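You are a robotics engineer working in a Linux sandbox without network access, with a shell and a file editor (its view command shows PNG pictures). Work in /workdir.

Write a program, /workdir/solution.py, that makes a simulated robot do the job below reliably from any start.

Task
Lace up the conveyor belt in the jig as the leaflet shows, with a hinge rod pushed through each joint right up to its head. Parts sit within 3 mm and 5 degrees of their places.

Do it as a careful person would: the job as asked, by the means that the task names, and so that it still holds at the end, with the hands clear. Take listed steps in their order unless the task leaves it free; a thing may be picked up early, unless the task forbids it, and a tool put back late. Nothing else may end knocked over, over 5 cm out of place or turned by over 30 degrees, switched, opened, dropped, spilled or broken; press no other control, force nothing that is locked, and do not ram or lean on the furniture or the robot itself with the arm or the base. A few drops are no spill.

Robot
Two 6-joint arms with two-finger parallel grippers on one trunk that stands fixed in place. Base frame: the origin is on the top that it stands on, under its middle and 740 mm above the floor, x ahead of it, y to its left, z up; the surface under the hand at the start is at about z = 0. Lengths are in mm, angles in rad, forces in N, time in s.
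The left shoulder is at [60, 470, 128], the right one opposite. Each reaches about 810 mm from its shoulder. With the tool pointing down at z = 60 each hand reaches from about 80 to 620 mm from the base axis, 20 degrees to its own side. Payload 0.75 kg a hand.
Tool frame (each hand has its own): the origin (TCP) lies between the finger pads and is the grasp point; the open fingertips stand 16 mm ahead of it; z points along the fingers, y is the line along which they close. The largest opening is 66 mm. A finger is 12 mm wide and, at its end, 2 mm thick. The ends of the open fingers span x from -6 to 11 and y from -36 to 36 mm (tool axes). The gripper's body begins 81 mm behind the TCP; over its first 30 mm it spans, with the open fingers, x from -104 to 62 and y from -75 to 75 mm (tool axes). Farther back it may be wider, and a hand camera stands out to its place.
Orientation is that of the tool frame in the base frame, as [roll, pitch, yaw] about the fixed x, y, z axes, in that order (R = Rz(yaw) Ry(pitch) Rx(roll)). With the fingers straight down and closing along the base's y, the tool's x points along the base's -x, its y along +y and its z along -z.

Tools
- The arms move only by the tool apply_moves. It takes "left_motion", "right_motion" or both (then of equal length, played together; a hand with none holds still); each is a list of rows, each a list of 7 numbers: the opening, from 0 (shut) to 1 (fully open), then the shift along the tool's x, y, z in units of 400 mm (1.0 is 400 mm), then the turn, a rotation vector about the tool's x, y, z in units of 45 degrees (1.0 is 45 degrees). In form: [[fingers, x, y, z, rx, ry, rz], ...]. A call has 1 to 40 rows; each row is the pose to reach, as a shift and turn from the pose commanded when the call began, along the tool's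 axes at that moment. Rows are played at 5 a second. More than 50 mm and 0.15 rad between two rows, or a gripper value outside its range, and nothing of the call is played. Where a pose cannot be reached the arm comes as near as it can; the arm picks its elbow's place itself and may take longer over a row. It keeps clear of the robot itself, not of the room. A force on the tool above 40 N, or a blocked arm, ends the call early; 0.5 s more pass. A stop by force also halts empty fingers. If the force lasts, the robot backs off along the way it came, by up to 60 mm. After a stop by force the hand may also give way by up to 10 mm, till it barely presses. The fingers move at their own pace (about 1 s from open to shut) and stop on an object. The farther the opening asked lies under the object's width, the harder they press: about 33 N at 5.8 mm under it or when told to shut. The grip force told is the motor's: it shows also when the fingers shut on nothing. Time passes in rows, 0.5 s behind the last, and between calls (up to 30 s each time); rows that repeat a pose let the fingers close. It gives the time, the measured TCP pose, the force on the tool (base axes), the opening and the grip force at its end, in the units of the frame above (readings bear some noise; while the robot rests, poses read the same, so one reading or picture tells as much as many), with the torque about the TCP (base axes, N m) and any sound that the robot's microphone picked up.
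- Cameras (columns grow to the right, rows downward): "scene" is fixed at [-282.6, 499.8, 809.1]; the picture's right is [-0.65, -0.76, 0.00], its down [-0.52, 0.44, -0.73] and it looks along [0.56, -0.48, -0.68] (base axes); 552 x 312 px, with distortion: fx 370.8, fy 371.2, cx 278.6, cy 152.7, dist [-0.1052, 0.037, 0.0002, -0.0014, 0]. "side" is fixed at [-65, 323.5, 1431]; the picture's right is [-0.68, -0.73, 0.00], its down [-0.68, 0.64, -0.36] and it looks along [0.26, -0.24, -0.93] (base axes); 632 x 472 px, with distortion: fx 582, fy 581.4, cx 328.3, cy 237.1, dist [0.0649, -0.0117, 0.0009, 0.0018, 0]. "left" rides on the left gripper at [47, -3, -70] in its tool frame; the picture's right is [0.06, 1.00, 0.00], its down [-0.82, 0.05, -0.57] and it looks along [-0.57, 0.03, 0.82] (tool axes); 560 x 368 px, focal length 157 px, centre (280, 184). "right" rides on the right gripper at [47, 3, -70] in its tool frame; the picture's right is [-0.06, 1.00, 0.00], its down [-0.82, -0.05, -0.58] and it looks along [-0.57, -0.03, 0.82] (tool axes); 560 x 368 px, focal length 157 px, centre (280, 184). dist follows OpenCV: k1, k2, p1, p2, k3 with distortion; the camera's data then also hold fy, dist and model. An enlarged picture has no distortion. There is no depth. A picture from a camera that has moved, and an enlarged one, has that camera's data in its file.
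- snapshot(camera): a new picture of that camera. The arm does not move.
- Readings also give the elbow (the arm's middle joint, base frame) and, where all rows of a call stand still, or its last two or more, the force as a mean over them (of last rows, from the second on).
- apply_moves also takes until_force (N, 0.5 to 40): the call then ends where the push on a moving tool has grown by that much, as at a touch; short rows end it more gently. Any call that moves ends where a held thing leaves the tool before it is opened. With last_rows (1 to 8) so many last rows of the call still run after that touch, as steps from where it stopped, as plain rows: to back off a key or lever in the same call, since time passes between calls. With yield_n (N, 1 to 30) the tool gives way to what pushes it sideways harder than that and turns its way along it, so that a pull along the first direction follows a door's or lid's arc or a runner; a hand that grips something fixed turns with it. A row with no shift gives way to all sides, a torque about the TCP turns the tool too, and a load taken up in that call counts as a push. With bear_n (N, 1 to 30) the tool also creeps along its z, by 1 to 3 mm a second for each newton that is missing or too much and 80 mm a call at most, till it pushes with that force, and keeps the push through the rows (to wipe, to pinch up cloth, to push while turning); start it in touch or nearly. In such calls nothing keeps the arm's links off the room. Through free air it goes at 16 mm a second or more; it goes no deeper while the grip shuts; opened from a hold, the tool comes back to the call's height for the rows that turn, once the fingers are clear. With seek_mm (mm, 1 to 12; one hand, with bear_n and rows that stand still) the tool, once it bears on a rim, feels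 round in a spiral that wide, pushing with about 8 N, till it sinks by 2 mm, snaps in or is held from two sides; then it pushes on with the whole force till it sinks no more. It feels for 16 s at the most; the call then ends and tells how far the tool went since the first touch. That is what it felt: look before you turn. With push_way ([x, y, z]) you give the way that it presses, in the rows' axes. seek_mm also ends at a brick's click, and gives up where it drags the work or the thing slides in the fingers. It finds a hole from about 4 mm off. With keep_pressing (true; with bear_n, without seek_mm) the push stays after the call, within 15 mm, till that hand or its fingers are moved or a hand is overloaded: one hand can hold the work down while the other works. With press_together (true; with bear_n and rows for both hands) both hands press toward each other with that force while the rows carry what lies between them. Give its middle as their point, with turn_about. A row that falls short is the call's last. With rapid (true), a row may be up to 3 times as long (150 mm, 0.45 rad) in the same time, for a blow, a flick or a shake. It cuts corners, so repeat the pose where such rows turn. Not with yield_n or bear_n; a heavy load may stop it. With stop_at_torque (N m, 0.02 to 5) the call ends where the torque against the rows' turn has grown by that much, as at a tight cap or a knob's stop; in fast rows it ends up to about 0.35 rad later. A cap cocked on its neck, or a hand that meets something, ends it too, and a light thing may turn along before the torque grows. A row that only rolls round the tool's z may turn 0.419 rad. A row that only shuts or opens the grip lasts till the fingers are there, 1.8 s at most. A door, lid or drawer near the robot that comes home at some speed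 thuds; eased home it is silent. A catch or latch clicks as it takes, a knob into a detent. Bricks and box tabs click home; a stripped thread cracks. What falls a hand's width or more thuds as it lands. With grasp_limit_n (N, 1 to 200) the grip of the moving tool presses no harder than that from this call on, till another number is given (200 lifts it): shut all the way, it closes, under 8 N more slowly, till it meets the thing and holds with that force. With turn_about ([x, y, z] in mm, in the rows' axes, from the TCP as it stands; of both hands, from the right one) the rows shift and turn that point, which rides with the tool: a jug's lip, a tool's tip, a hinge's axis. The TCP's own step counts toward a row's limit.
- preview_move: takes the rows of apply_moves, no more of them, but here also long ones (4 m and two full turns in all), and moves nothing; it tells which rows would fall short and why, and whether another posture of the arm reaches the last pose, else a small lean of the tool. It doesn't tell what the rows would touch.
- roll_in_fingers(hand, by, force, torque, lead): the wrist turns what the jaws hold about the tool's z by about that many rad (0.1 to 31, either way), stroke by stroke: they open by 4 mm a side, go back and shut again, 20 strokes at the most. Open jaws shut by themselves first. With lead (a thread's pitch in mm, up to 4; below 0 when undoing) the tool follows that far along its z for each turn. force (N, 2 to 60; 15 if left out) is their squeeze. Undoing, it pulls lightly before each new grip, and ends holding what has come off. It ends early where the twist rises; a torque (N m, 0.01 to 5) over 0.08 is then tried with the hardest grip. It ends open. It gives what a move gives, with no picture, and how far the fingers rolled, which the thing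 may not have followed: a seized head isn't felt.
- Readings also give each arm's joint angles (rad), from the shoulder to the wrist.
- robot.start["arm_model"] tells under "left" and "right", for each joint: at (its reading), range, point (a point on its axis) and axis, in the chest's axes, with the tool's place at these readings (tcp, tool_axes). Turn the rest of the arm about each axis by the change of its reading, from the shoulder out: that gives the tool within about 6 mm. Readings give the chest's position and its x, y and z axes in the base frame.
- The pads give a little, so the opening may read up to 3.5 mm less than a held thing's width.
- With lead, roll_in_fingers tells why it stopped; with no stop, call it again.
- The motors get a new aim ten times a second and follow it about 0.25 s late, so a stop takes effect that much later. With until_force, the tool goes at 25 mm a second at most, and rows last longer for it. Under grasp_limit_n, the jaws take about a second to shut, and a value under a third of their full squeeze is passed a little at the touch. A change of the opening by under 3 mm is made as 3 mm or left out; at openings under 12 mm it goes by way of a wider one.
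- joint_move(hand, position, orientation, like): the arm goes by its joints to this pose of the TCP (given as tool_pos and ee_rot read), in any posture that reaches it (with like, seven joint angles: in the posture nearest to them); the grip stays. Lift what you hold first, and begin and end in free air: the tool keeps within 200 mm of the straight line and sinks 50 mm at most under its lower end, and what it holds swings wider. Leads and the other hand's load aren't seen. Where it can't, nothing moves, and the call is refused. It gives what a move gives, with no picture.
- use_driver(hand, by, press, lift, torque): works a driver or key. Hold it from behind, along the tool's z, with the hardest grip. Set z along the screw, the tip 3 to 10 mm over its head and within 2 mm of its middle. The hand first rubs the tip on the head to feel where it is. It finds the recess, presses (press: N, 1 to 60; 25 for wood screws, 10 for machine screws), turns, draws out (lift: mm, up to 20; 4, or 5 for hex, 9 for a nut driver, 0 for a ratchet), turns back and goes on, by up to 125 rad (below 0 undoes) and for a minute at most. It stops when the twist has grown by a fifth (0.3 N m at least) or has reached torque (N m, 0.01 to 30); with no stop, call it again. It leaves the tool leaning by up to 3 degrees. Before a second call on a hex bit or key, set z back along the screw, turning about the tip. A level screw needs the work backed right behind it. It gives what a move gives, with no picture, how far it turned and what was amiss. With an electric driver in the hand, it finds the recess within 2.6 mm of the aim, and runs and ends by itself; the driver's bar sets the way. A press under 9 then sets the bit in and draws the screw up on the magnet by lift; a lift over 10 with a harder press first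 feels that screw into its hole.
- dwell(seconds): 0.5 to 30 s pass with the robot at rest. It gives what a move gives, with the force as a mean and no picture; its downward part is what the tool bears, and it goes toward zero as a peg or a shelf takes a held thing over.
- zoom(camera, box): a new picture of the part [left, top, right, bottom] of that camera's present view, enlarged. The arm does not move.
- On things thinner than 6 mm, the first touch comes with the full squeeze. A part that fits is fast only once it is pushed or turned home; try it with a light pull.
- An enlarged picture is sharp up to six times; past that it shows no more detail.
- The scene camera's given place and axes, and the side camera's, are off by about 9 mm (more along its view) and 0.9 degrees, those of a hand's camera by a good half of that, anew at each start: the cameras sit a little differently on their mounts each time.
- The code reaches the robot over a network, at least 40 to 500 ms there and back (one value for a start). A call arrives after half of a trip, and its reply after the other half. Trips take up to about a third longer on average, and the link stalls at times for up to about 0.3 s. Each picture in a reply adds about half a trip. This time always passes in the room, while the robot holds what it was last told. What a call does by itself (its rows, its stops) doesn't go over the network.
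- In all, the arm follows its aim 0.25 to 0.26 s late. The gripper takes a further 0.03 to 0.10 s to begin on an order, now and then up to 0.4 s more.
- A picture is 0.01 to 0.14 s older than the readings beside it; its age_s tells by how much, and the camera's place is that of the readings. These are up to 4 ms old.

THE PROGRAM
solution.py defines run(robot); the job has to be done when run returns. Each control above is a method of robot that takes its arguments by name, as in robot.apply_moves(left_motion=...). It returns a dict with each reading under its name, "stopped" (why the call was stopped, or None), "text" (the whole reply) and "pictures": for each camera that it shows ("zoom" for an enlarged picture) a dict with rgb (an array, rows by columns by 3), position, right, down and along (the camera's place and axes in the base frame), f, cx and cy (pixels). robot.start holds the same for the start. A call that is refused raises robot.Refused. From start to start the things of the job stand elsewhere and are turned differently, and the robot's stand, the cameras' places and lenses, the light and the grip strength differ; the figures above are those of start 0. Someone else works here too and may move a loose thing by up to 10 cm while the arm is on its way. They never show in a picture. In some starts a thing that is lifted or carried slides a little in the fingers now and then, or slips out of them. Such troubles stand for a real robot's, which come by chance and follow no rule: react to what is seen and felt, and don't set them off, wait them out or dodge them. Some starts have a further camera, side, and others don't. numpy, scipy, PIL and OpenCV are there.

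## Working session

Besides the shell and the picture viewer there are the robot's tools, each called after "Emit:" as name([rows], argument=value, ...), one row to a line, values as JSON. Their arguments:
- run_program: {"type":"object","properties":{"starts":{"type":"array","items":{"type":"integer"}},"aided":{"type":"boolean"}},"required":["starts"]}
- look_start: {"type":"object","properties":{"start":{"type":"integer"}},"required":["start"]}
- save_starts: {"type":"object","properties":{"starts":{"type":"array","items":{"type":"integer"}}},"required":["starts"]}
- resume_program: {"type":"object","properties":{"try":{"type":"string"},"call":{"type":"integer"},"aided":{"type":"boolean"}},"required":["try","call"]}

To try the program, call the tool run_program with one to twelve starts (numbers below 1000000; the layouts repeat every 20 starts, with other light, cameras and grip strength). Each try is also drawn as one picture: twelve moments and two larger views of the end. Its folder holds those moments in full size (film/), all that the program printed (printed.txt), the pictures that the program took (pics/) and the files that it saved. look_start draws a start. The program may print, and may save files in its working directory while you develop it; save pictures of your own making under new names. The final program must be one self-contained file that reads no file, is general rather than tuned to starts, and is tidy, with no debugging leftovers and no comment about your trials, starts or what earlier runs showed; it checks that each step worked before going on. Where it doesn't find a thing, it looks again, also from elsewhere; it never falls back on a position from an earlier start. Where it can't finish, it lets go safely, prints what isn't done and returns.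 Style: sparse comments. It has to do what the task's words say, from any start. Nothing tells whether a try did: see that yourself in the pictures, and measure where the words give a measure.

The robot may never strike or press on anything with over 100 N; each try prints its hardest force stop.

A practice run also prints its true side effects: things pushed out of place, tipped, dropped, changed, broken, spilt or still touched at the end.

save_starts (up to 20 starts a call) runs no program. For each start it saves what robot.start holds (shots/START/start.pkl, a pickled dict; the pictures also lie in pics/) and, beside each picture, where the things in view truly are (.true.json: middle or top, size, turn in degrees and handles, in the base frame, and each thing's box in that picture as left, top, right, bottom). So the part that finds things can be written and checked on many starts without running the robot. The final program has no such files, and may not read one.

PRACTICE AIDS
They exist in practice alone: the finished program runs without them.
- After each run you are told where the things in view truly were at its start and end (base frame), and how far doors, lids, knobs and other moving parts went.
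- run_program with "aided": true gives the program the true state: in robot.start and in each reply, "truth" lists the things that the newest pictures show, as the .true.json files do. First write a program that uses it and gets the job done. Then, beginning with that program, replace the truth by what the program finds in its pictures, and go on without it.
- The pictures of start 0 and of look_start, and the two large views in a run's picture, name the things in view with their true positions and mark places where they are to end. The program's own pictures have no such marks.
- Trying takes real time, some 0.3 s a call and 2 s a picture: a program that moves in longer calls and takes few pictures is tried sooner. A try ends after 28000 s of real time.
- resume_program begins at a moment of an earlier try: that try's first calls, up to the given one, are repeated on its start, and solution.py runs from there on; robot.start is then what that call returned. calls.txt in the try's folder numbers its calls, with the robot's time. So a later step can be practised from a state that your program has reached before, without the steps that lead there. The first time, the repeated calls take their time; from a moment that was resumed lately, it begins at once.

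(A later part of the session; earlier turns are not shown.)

Emit:
run_program(starts=[317,337,300,303,304,308,309,311,312,314,316,319])

```text
start 317: the program ran to its end; ended at 661 s after 363 calls; force stops 0; side effects: none; picture: runs/070_start317/film.png
truly, at the start (base frame, mm): flight module middle [208.0, 374.0, 26.0], turned -161.0 degrees; hinge rod middle [308.0, -260.0, 25.0], turned 8.0 degrees; flat belt module middle [98.0, 131.0, 8.0], turned 159.0 degrees; hinge rod middle [344.0, -255.0, 25.0], turned -172.0 degrees; flat belt module middle [288.0, 228.0, 8.0], turned -62.0 degrees; hinge rod middle [379.0, -250.0, 25.0], turned -172.0 degrees; flight module middle [614.0, 245.0, 26.0], turned -2.0 degrees; hinge rod middle [413.0, -245.0, 25.0], turned -172.0 degrees; flat belt module middle [398.0, 160.0, 8.0], turned -89.0 degrees; hinge rod middle [448.0, -240.0, 25.0], turned -172.0 degrees; rod rack middle [378.0, -251.0, 13.0], turned -82.0 degrees
truly, at the end (base frame, mm): flight module middle [418.0, 6.0, 54.0], turned 90.0 degrees; hinge rod middle [361.0, 3.0, 35.0], turned 0.0 degrees; flat belt module middle [380.0, 6.0, 36.0], turned -90.0 degrees; hinge rod middle [324.0, 2.0, 35.0], turned 180.0 degrees; flat belt module middle [343.0, 6.0, 36.0], turned -90.0 degrees; hinge rod middle [286.0, 3.0, 35.0], turned -180.0 degrees; flight module middle [305.0, 6.0, 54.0], turned 90.0 degrees; hinge rod middle [399.0, 2.0, 35.0], turned 180.0 degrees; flat belt module middle [268.0, 5.0, 36.0], turned -90.0 degrees; hinge rod middle [436.0, 2.0, 36.0], turned 180.0 degrees; rod rack middle [376.0, -251.0, 13.0], turned -82.0 degrees
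The belt is laced.

start 337: the program ran to its end; ended at 696 s after 367 calls; force stops 0; side effects: none; picture: runs/070_start337/film.png
truly, at the start (base frame, mm): flight module middle [208.0, 374.0, 26.0], turned -161.0 degrees; hinge rod middle [308.0, -260.0, 25.0], turned 8.0 degrees; flat belt module middle [98.0, 131.0, 8.0], turned 159.0 degrees; hinge rod middle [344.0, -255.0, 25.0], turned -172.0 degrees; flat belt module middle [288.0, 228.0, 8.0], turned -62.0 degrees; hinge rod middle [379.0, -250.0, 25.0], turned -172.0 degrees; flight module middle [614.0, 245.0, 26.0], turned -2.0 degrees; hinge rod middle [413.0, -245.0, 25.0], turned -172.0 degrees; flat belt module middle [398.0, 160.0, 8.0], turned -89.0 degrees; hinge rod middle [448.0, -240.0, 25.0], turned -172.0 degrees; rod rack middle [378.0, -251.0, 13.0], turned -82.0 degrees; family tray lid middle [355.0, 795.0, 14.0], turned 0.0 degrees
truly, at the end (base frame, mm): flight module middle [417.0, 6.0, 54.0], turned 89.0 degrees; hinge rod middle [359.0, 3.0, 35.0], turned -1.0 degrees; flat belt module middle [341.0, 6.0, 36.0], turned -91.0 degrees; hinge rod middle [322.0, 3.0, 35.0], turned 179.0 degrees; flat belt module middle [378.0, 6.0, 36.0], turned -91.0 degrees; hinge rod middle [284.0, 3.0, 35.0], turned 179.0 degrees; flight module middle [303.0, 6.0, 54.0], turned 89.0 degrees; hinge rod middle [398.0, 3.0, 35.0], turned 179.0 degrees; flat belt module middle [266.0, 6.0, 36.0], turned -91.0 degrees; hinge rod middle [436.0, 2.0, 36.0], turned 180.0 degrees; rod rack middle [375.0, -251.0, 13.0], turned -82.0 degrees
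The belt is laced.

start 300: the program ran to its end; ended at 621 s after 399 calls; force stops 0; side effects: none; picture: runs/070_start300/film.png
truly, at the start (base frame, mm): flight module middle [263.0, 316.0, 26.0], turned 25.0 degrees; hinge rod middle [349.0, -331.0, 25.0], turned -29.0 degrees; flat belt module middle [153.0, 104.0, 8.0], turned 46.0 degrees; hinge rod middle [381.0, -349.0, 25.0], turned 151.0 degrees; flat belt module middle [325.0, 160.0, 8.0], turned -77.0 degrees; hinge rod middle [412.0, -366.0, 25.0], turned 151.0 degrees; flight module middle [500.0, 170.0, 26.0], turned -92.0 degrees; hinge rod middle [442.0, -383.0, 25.0], turned 151.0 degrees; flat belt module middle [421.0, 208.0, 8.0], turned -93.0 degrees; hinge rod middle [473.0, -400.0, 25.0], turned 151.0 degrees; rod rack middle [411.0, -366.0, 13.0], turned -119.0 degrees; probe chart middle [634.0, -905.0, 133.0], turned -90.0 degrees; family tray lid middle [355.0, 745.0, 14.0], turned 0.0 degrees
truly, at the end (base frame, mm): flight module middle [418.0, -44.0, 54.0], turned -90.0 degrees; hinge rod middle [361.0, -47.0, 35.0], turned 0.0 degrees; flat belt module middle [380.0, -44.0, 36.0], turned 90.0 degrees; hinge rod middle [324.0, -48.0, 35.0], turned 180.0 degrees; flat belt module middle [343.0, -44.0, 36.0], turned -90.0 degrees; hinge rod middle [286.0, -47.0, 35.0], turned -180.0 degrees; flight module middle [305.0, -44.0, 54.0], turned -90.0 degrees; hinge rod middle [436.0, -48.0, 36.0], turned 180.0 degrees; flat belt module middle [268.0, -44.0, 36.0], turned -90.0 degrees; hinge rod middle [398.0, -48.0, 35.0], turned 180.0 degrees; rod rack middle [409.0, -366.0, 13.0], turned -120.0 degrees; family tray lid middle [355.0, 745.0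, 14.0], turned 0.0 degrees
Setback: the part slipped out of the hand
The belt is laced.

start 303: the program ran to its end; ended at 629 s after 376 calls; force stops 0; side effects: none; picture: runs/070_start303/film.png
truly, at the start (base frame, mm): flight module middle [350.0, 436.0, 26.0], turned -27.0 degrees; hinge rod middle [219.0, -227.0, 25.0], turned 11.0 degrees; flat belt module middle [176.0, -65.0, 8.0], turned 179.0 degrees; hinge rod middle [255.0, -219.0, 25.0], turned -169.0 degrees; flat belt module middle [319.0, 283.0, 8.0], turned -68.0 degrees; hinge rod middle [289.0, -213.0, 25.0], turned -169.0 degrees; flight module middle [508.0, 324.0, 26.0], turned -173.0 degrees; hinge rod middle [324.0, -206.0, 25.0], turned -169.0 degrees; flat belt module middle [41.0, 224.0, 8.0], turned -173.0 degrees; hinge rod middle [358.0, -199.0, 25.0], turned -169.0 degrees; rod rack middle [289.0, -213.0, 13.0], turned -79.0 degrees; probe chart middle [534.0, -805.0, 133.0], turned -90.0 degrees
truly, at the end (base frame, mm): flight module middle [318.0, 56.0, 54.0], turned 90.0 degrees; hinge rod middle [224.0, 53.0, 35.0], turned 0.0 degrees; flat belt module middle [167.0, 54.0, 36.0], turned 90.0 degrees; hinge rod middle [261.0, 52.0, 35.0], turned -180.0 degrees; flat belt module middle [242.0, 56.0, 36.0], turned -90.0 degrees; hinge rod middle [186.0, 51.0, 35.0], turned 180.0 degrees; flight module middle [205.0, 55.0, 54.0], turned -90.0 degrees; hinge rod middle [336.0, 52.0, 36.0], turned -180.0 degrees; flat belt module middle [280.0, 56.0, 36.0], turned 90.0 degrees; hinge rod middle [299.0, 53.0, 35.0], turned -180.0 degrees; rod rack middle [284.0, -215.0, 13.0], turned -80.0 degrees
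The belt is laced.

start 304: the program ran to its end; ended at 740 s after 395 calls; force stops 0; side effects: none; picture: runs/070_start304/film.png
truly, at the start (base frame, mm): flight module middle [294.0, 396.0, 26.0], turned 5.0 degrees; hinge rod middle [326.0, -268.0, 25.0], turned -9.0 degrees; flat belt module middle [91.0, 56.0, 8.0], turned -87.0 degrees; hinge rod middle [362.0, -273.0, 25.0], turned 171.0 degrees; flat belt module middle [424.0, -126.0, 8.0], turned -8.0 degrees; hinge rod middle [397.0, -278.0, 25.0], turned 171.0 degrees; flight module middle [556.0, 315.0, 26.0], turned 177.0 degrees; hinge rod middle [432.0, -283.0, 25.0], turned 171.0 degrees; flat belt module middle [285.0, 256.0, 8.0], turned 167.0 degrees; hinge rod middle [466.0, -288.0, 25.0], turned 171.0 degrees; rod rack middle [396.0, -279.0, 13.0], turned -99.0 degrees
truly, at the end (base frame, mm): flight module middle [418.0, 6.0, 54.0], turned -90.0 degrees; hinge rod middle [361.0, 3.0, 35.0], turned 0.0 degrees; flat belt module middle [343.0, 6.0, 36.0], turned 90.0 degrees; hinge rod middle [324.0, 3.0, 35.0], turned -180.0 degrees; flat belt module middle [268.0, 5.0, 36.0], turned -90.0 degrees; hinge rod middle [286.0, 3.0, 35.0], turned 180.0 degrees; flight module middle [305.0, 6.0, 54.0], turned -90.0 degrees; hinge rod middle [436.0, 1.0, 36.0], turned 180.0 degrees; flat belt module middle [380.0, 6.0, 36.0], turned -90.0 degrees; hinge rod middle [399.0, 2.0, 35.0], turned 0.0 degrees; rod rack middle [392.0, -279.0, 13.0], turned -99.0 degrees
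Setback: the part is no longer where it was
Setback: the part is no longer where it was
The belt is laced.

start 308: the program ran to its end; ended at 681 s after 392 calls; force stops 0; side effects: none; picture: runs/070_start308/film.png
truly, at the start (base frame, mm): flight module middle [91.0, 248.0, 26.0], turned 4.0 degrees; hinge rod middle [213.0, -327.0, 25.0], turned 15.0 degrees; flat belt module middle [103.0, 88.0, 8.0], turned -104.0 degrees; hinge rod middle [248.0, -318.0, 25.0], turned -165.0 degrees; flat belt module middle [315.0, 148.0, 8.0], turned 91.0 degrees; hinge rod middle [282.0, -309.0, 25.0], turned -165.0 degrees; flight module middle [449.0, 216.0, 26.0], turned 130.0 degrees; hinge rod middle [316.0, -300.0, 25.0], turned -165.0 degrees; flat belt module middle [310.0, 356.0, 8.0], turned -103.0 degrees; hinge rod middle [350.0, -291.0, 25.0], turned -165.0 degrees; rod rack middle [282.0, -310.0, 13.0], turned -75.0 degrees; leaflet middle [571.0, -104.0, 133.0], turned -95.0 degrees
truly, at the end (base frame, mm): flight module middle [367.0, -44.0, 54.0], turned -91.0 degrees; hinge rod middle [234.0, -46.0, 35.0], turned -1.0 degrees; flat belt module middle [216.0, -44.0, 36.0], turned 89.0 degrees; hinge rod middle [272.0, -47.0, 35.0], turned 179.0 degrees; flat belt module middle [328.0, -44.0, 36.0], turned 89.0 degrees; hinge rod middle [309.0, -47.0, 35.0], turned 179.0 degrees; flight module middle [253.0, -44.0, 54.0], turned 89.0 degrees; hinge rod middle [347.0, -47.0, 35.0], turned 179.0 degrees; flat belt module middle [291.0, -44.0, 36.0], turned 89.0 degrees; hinge rod middle [386.0, -48.0, 36.0], turned 180.0 degrees; rod rack middle [277.0, -311.0, 13.0], turned -76.0 degrees; family tray lid middle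 [305.0, 745.0, 14.0], turned 0.0 degrees; leaflet middle [571.0, -104.0, 133.0], turned -95.0 degrees
The belt is laced.

start 309: the program ran to its end; ended at 634 s after 384 calls; force stops 0; side effects: none; picture: runs/070_start309/film.png
truly, at the start (base frame, mm): flight module middle [272.0, 400.0, 26.0], turned 144.0 degrees; hinge rod middle [153.0, -338.0, 25.0], turned 26.0 degrees; flat belt module middle [99.0, 128.0, 8.0], turned -158.0 degrees; hinge rod middle [185.0, -322.0, 25.0], turned -154.0 degrees; flat belt module middle [237.0, 179.0, 8.0], turned -94.0 degrees; hinge rod middle [217.0, -306.0, 25.0], turned -154.0 degrees; flight module middle [548.0, 154.0, 26.0], turned 55.0 degrees; hinge rod middle [248.0, -290.0, 25.0], turned -154.0 degrees; flat belt module middle [370.0, 174.0, 8.0], turned -107.0 degrees; hinge rod middle [279.0, -275.0, 25.0], turned -154.0 degrees; rod rack middle [216.0, -307.0, 13.0], turned -64.0 degrees; leaflet middle [571.0, -173.0, 133.0], turned -96.0 degrees; family tray lid middle [305.0, 745.0, 14.0], turned 0.0 degrees
truly, at the end (base frame, mm): flight module middle [368.0, -44.0, 54.0], turned -90.0 degrees; hinge rod middle [236.0, -47.0, 35.0], turned 0.0 degrees; flat belt module middle [330.0, -44.0, 36.0], turned -90.0 degrees; hinge rod middle [274.0, -47.0, 35.0], turned -180.0 degrees; flat belt module middle [293.0, -44.0, 36.0], turned -90.0 degrees; hinge rod middle [311.0, -48.0, 35.0], turned -180.0 degrees; flight module middle [255.0, -44.0, 54.0], turned 90.0 degrees; hinge rod middle [349.0, -47.0, 35.0], turned 180.0 degrees; flat belt module middle [217.0, -44.0, 36.0], turned -90.0 degrees; hinge rod middle [386.0, -48.0, 36.0], turned 180.0 degrees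; rod rack middle [210.0, -310.0, 13.0], turned -64.0 degrees; leaflet middle [571.0, -173.0, 133.0], turned -96.0 degrees; family tray lid middle [305.0, 745.0, 14.0], turned 0.0 degrees
The belt is laced.

start 311: the program ran to its end; ended at 622 s after 373 calls; force stops 0; side effects: none; picture: runs/070_start311/film.png
truly, at the start (base frame, mm): flight module middle [237.0, 354.0, 26.0], turned 158.0 degrees; hinge rod middle [169.0, -266.0, 25.0], turned -9.0 degrees; flat belt module middle [72.0, 180.0, 8.0], turned 179.0 degrees; hinge rod middle [205.0, -271.0, 25.0], turned 171.0 degrees; flat belt module middle [195.0, 193.0, 8.0], turned -93.0 degrees; hinge rod middle [240.0, -277.0, 25.0], turned 171.0 degrees; flight module middle [450.0, 230.0, 26.0], turned -47.0 degrees; hinge rod middle [275.0, -282.0, 25.0], turned 171.0 degrees; flat belt module middle [318.0, 165.0, 8.0], turned -86.0 degrees; hinge rod middle [309.0, -288.0, 25.0], turned 171.0 degrees; rod rack middle [239.0, -277.0, 13.0], turned -99.0 degrees; leaflet middle [519.0, -102.0, 133.0], turned -93.0 degrees
truly, at the end (base frame, mm): flight module middle [317.0, -44.0, 54.0], turned -90.0 degrees; hinge rod middle [186.0, -47.0, 35.0], turned 0.0 degrees; flat belt module middle [167.0, -44.0, 36.0], turned 90.0 degrees; hinge rod middle [224.0, -48.0, 35.0], turned -180.0 degrees; flat belt module middle [280.0, -44.0, 36.0], turned 90.0 degrees; hinge rod middle [261.0, -48.0, 35.0], turned -180.0 degrees; flight module middle [205.0, -44.0, 54.0], turned 90.0 degrees; hinge rod middle [298.0, -47.0, 35.0], turned 180.0 degrees; flat belt module middle [242.0, -45.0, 36.0], turned -90.0 degrees; hinge rod middle [336.0, -48.0, 36.0], turned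 -180.0 degrees; rod rack middle [239.0, -278.0, 13.0], turned -99.0 degrees; leaflet middle [519.0, -102.0, 133.0], turned -93.0 degrees; family tray lid middle [255.0, 745.0, 14.0], turned 0.0 degrees
The belt is laced.

start 312: the program ran to its end; ended at 631 s after 383 calls; force stops 0; side effects: none; picture: runs/070_start312/film.png
truly, at the start (base frame, mm): flight module middle [238.0, 381.0, 26.0], turned -41.0 degrees; hinge rod middle [247.0, -441.0, 25.0], turned -6.0 degrees; flat belt module middle [25.0, 192.0, 8.0], turned -157.0 degrees; hinge rod middle [284.0, -445.0, 25.0], turned 174.0 degrees; flat belt module middle [257.0, 185.0, 8.0], turned -96.0 degrees; hinge rod middle [318.0, -449.0, 25.0], turned 174.0 degrees; flight module middle [559.0, 216.0, 26.0], turned 142.0 degrees; hinge rod middle [353.0, -453.0, 25.0], turned 174.0 degrees; flat belt module middle [387.0, 183.0, 8.0], turned -83.0 degrees; hinge rod middle [388.0, -457.0, 25.0], turned 174.0 degrees; rod rack middle [318.0, -449.0, 13.0], turned -96.0 degrees; leaflet middle [573.0, -137.0, 133.0], turned -94.0 degrees; family tray lid middle [305.0, 745.0, 14.0], turned 0.0 degrees
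truly, at the end (base frame, mm): flight module middle [368.0, -44.0, 54.0], turned 90.0 degrees; hinge rod middle [236.0, -48.0, 35.0], turned 0.0 degrees; flat belt module middle [217.0, -45.0, 36.0], turned -90.0 degrees; hinge rod middle [274.0, -47.0, 35.0], turned 180.0 degrees; flat belt module middle [330.0, -44.0, 36.0], turned -90.0 degrees; hinge rod middle [311.0, -47.0, 35.0], turned -180.0 degrees; flight module middle [255.0, -45.0, 54.0], turned -90.0 degrees; hinge rod middle [349.0, -47.0, 35.0], turned 180.0 degrees; flat belt module middle [293.0, -44.0, 36.0], turned -90.0 degrees; hinge rod middle [386.0, -48.0, 36.0], turned -180.0 degrees; rod rack middle [315.0, -449.0, 13.0], turned -97.0 degrees; leaflet middle [573.0, -137.0, 133.0], turned -94.0 degrees; family tray lid middle [305.0, 745.0, 14.0], turned 0.0 degrees
The belt is laced.

start 314: the program ran to its end; ended at 599 s after 358 calls; force stops 0; side effects: none; picture: runs/070_start314/film.png
truly, at the start (base frame, mm): flight module middle [241.0, 364.0, 26.0], turned 21.0 degrees; hinge rod middle [228.0, -395.0, 25.0], turned -31.0 degrees; flat belt module middle [135.0, 183.0, 8.0], turned -89.0 degrees; hinge rod middle [259.0, -413.0, 25.0], turned 149.0 degrees; flat belt module middle [220.0, 181.0, 8.0], turned -93.0 degrees; hinge rod middle [289.0, -431.0, 25.0], turned 149.0 degrees; flight module middle [498.0, 263.0, 26.0], turned 131.0 degrees; hinge rod middle [319.0, -449.0, 25.0], turned 149.0 degrees; flat belt module middle [319.0, 115.0, 8.0], turned -95.0 degrees; hinge rod middle [349.0, -467.0, 25.0], turned 149.0 degrees; rod rack middle [288.0, -431.0, 13.0], turned -121.0 degrees
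truly, at the end (base frame, mm): flight module middle [367.0, -44.0, 54.0], turned -91.0 degrees; hinge rod middle [235.0, -47.0, 35.0], turned -1.0 degrees; flat belt module middle [329.0, -44.0, 36.0], turned -91.0 degrees; hinge rod middle [273.0, -47.0, 35.0], turned 179.0 degrees; flat belt module middle [291.0, -44.0, 36.0], turned -91.0 degrees; hinge rod middle [310.0, -48.0, 35.0], turned 179.0 degrees; flight module middle [254.0, -44.0, 54.0], turned 89.0 degrees; hinge rod middle [348.0, -47.0, 35.0], turned 179.0 degrees; flat belt module middle [216.0, -45.0, 36.0], turned -91.0 degrees; hinge rod middle [386.0, -48.0, 36.0], turned 180.0 degrees; rod rack middle [285.0, -430.0, 13.0], turned -121.0 degrees; family tray lid middle [305.0, 745.0, 14.0], turned 0.0 degrees
The belt is laced.

start 316: the program ran to its end; ended at 625 s after 380 calls; force stops 0; side effects: none; picture: runs/070_start316/film.png
truly, at the start (base frame, mm): flight module middle [295.0, 365.0, 26.0], turned 80.0 degrees; hinge rod middle [208.0, -402.0, 25.0], turned 28.0 degrees; flat belt module middle [115.0, 175.0, 8.0], turned 36.0 degrees; hinge rod middle [240.0, -384.0, 25.0], turned -152.0 degrees; flat belt module middle [269.0, 173.0, 8.0], turned -88.0 degrees; hinge rod middle [271.0, -368.0, 25.0], turned -152.0 degrees; flight module middle [493.0, 259.0, 26.0], turned 134.0 degrees; hinge rod middle [302.0, -351.0, 25.0], turned -152.0 degrees; flat belt module middle [363.0, 118.0, 8.0], turned -94.0 degrees; hinge rod middle [333.0, -335.0, 25.0], turned -152.0 degrees; rod rack middle [271.0, -369.0, 13.0], turned -62.0 degrees; leaflet middle [582.0, -89.0, 133.0], turned -90.0 degrees
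truly, at the end (base frame, mm): flight module middle [367.0, -44.0, 54.0], turned -90.0 degrees; hinge rod middle [236.0, -48.0, 35.0], turned 0.0 degrees; flat belt module middle [330.0, -44.0, 36.0], turned 90.0 degrees; hinge rod middle [274.0, -47.0, 35.0], turned 180.0 degrees; flat belt module middle [292.0, -44.0, 36.0], turned -90.0 degrees; hinge rod middle [311.0, -48.0, 35.0], turned 180.0 degrees; flight module middle [255.0, -45.0, 54.0], turned -90.0 degrees; hinge rod middle [349.0, -47.0, 35.0], turned 180.0 degrees; flat belt module middle [217.0, -46.0, 36.0], turned -90.0 degrees; hinge rod middle [386.0, -48.0, 36.0], turned 180.0 degrees; rod rack middle [267.0, -370.0, 13.0], turned -62.0 degrees; family tray lid middle [305.0, 745.0, 14.0], turned 0.0 degrees
The belt is laced.

start 319: the program ran to its end; ended at 624 s after 361 calls; force stops 0; side effects: none; picture: runs/070_start319/film.png
truly, at the start (base frame, mm): flight module middle [224.0, 328.0, 26.0], turned 163.0 degrees; hinge rod middle [288.0, -353.0, 25.0], turned 38.0 degrees; flat belt module middle [126.0, 110.0, 8.0], turned 36.0 degrees; hinge rod middle [317.0, -330.0, 25.0], turned -142.0 degrees; flat belt module middle [263.0, 174.0, 8.0], turned -89.0 degrees; hinge rod middle [344.0, -309.0, 25.0], turned -142.0 degrees; flight module middle [557.0, 218.0, 26.0], turned 7.0 degrees; hinge rod middle [372.0, -287.0, 25.0], turned -142.0 degrees; flat belt module middle [379.0, 143.0, 8.0], turned -107.0 degrees; hinge rod middle [400.0, -266.0, 25.0], turned -142.0 degrees; rod rack middle [344.0, -310.0, 13.0], turned -52.0 degrees; family tray lid middle [305.0, 745.0, 14.0], turned 0.0 degrees
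truly, at the end (base frame, mm): flight module middle [368.0, -44.0, 54.0], turned 90.0 degrees; hinge rod middle [273.0, -47.0, 35.0], turned 0.0 degrees; flat belt module middle [330.0, -44.0, 36.0], turned 90.0 degrees; hinge rod middle [311.0, -47.0, 35.0], turned -180.0 degrees; flat belt module middle [293.0, -44.0, 36.0], turned -90.0 degrees; hinge rod middle [349.0, -47.0, 35.0], turned -180.0 degrees; flight module middle [255.0, -44.0, 54.0], turned 90.0 degrees; hinge rod middle [386.0, -48.0, 36.0], turned -180.0 degrees; flat belt module middle [218.0, -45.0, 36.0], turned -90.0 degrees; hinge rod middle [236.0, -47.0, 35.0], turned -180.0 degrees; rod rack middle [341.0, -311.0, 13.0], turned -53.0 degrees; family tray lid middle [305.0, 745.0, 14.0], turned 0.0 degrees
The belt is laced.
```

```bash
cd /workdir && f=$(find shots -name "*scene*.true.json" | head -1); echo $f; head -c 1500 $f; echo; tail -3 runs/070_start300/calls.txt; tail -2 runs/070_start317/calls.txt
```

```text
shots/1096/pics/000_scene.true.json
{"time_s": 0.0, "things": [{"name": "flight module", "centre": [295.0, 365.0, 26.0], "size": [151.0, 54.0, 52.0], "yaw": 80.0, "tilt": 0, "foot_top_z": [0.0, 52.0], "box": [185, 206, 228, 240]}, {"name": "hinge rod", "centre": [208.0, -402.0, 25.0], "size": [10.0, 10.0, 155.0], "yaw": 28.0, "tilt": 90, "foot_top_z": [19.0, 31.0], "box": [370, 90, 377, 118]}, {"name": "flat belt module", "centre": [115.0, 175.0, 8.0], "size": [151.0, 54.0, 16.0], "yaw": 36.0, "tilt": 0, "foot_top_z": [0.0, 16.0], "box": [264, 209, 312, 233]}, {"name": "hinge rod", "centre": [240.0, -384.0, 25.0], "size": [10.0, 10.0, 155.0], "yaw": -152.0, "tilt": 90, "foot_top_z": [19.0, 31.0], "box": [360, 88, 368, 117]}, {"name": "flat belt module", "centre": [269.0, 173.0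, 8.0], "size": [151.0, 54.0, 16.0], "yaw": -88.0, "tilt": 0, "foot_top_z": [0.0, 16.0], "box": [233, 171, 276, 208]}, {"name": "hinge rod", "centre": [271.0, -368.0, 25.0], "size": [10.0, 10.0, 155.0], "yaw": -152.0, "tilt": 90, "foot_top_z": [19.0, 31.0], "box": [351, 86, 359, 115]}, {"name": "flight module", "centre": [493.0, 259.0, 26.0], "size": [151.0, 54.0, 52.0], "yaw": 134.0, "tilt": 0, "foot_top_z": [0.0, 52.0], "box": [181, 142, 204, 184]}, {"name": "hinge rod", "centre": [302.0, -351.0, 25.0], "size": [10.0, 10.0, 155.0], "yaw": -152.0, "tilt": 90, "foot_top_z": [19.0, 31.0], "box": [342, 83, 351, 112]}, {"name": "flat belt module", "centre": [363.0, 118.0, 8.0], "size": [151.0, 54.0, 16.0], "yaw": -94.0, "tilt": 0, "foot_top_z
397 616.0 s apply_moves
398 616.0 s zoom
399 620.6 s apply_moves
362 655.1 s zoom
363 660.5 s apply_moves
```

```bash
cd /workdir && cmp solution.py final_v8.py && cmp solution.py runs/070_start304/solution.py && echo same && python - <<'E'
import cv2, glob, numpy as np
rows=[]
for s in (304,300):
    fs=sorted(glob.glob(f'runs/070_start{s}/pics/*zoom*.png'))[-4:]
    print(fs)
    rows.append(np.hstack([cv2.resize(cv2.imread(f),(400,300)) for f in fs]))
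cv2.imwrite('pics/last_heads_070.png',np.vstack(rows))
E
```

```text
same
['runs/070_start304/pics/437_zoom.png', 'runs/070_start304/pics/439_zoom.png', 'runs/070_start304/pics/441_zoom.png', 'runs/070_start304/pics/443_zoom.png']
['runs/070_start300/pics/437_zoom.png', 'runs/070_start300/pics/439_zoom.png', 'runs/070_start300/pics/441_zoom.png', 'runs/070_start300/pics/443_zoom.png']
```

View /workdir/pics/last_heads_070.png

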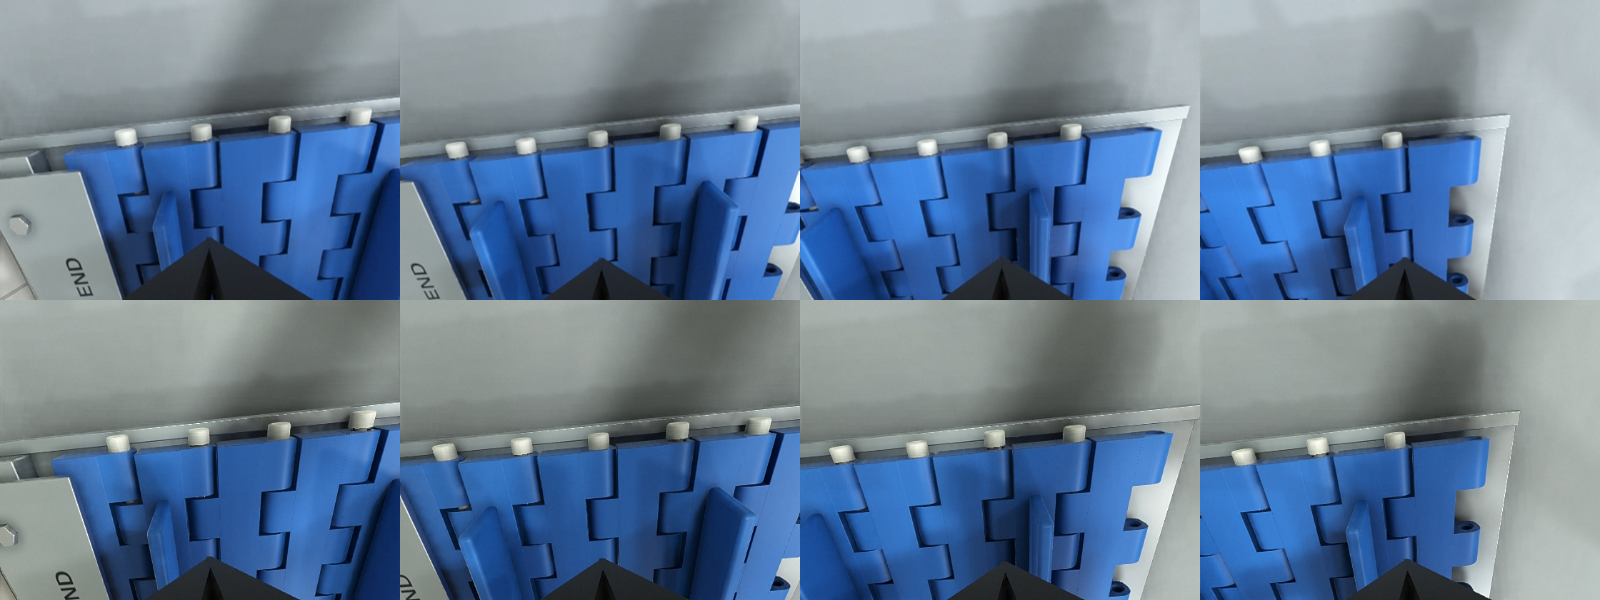

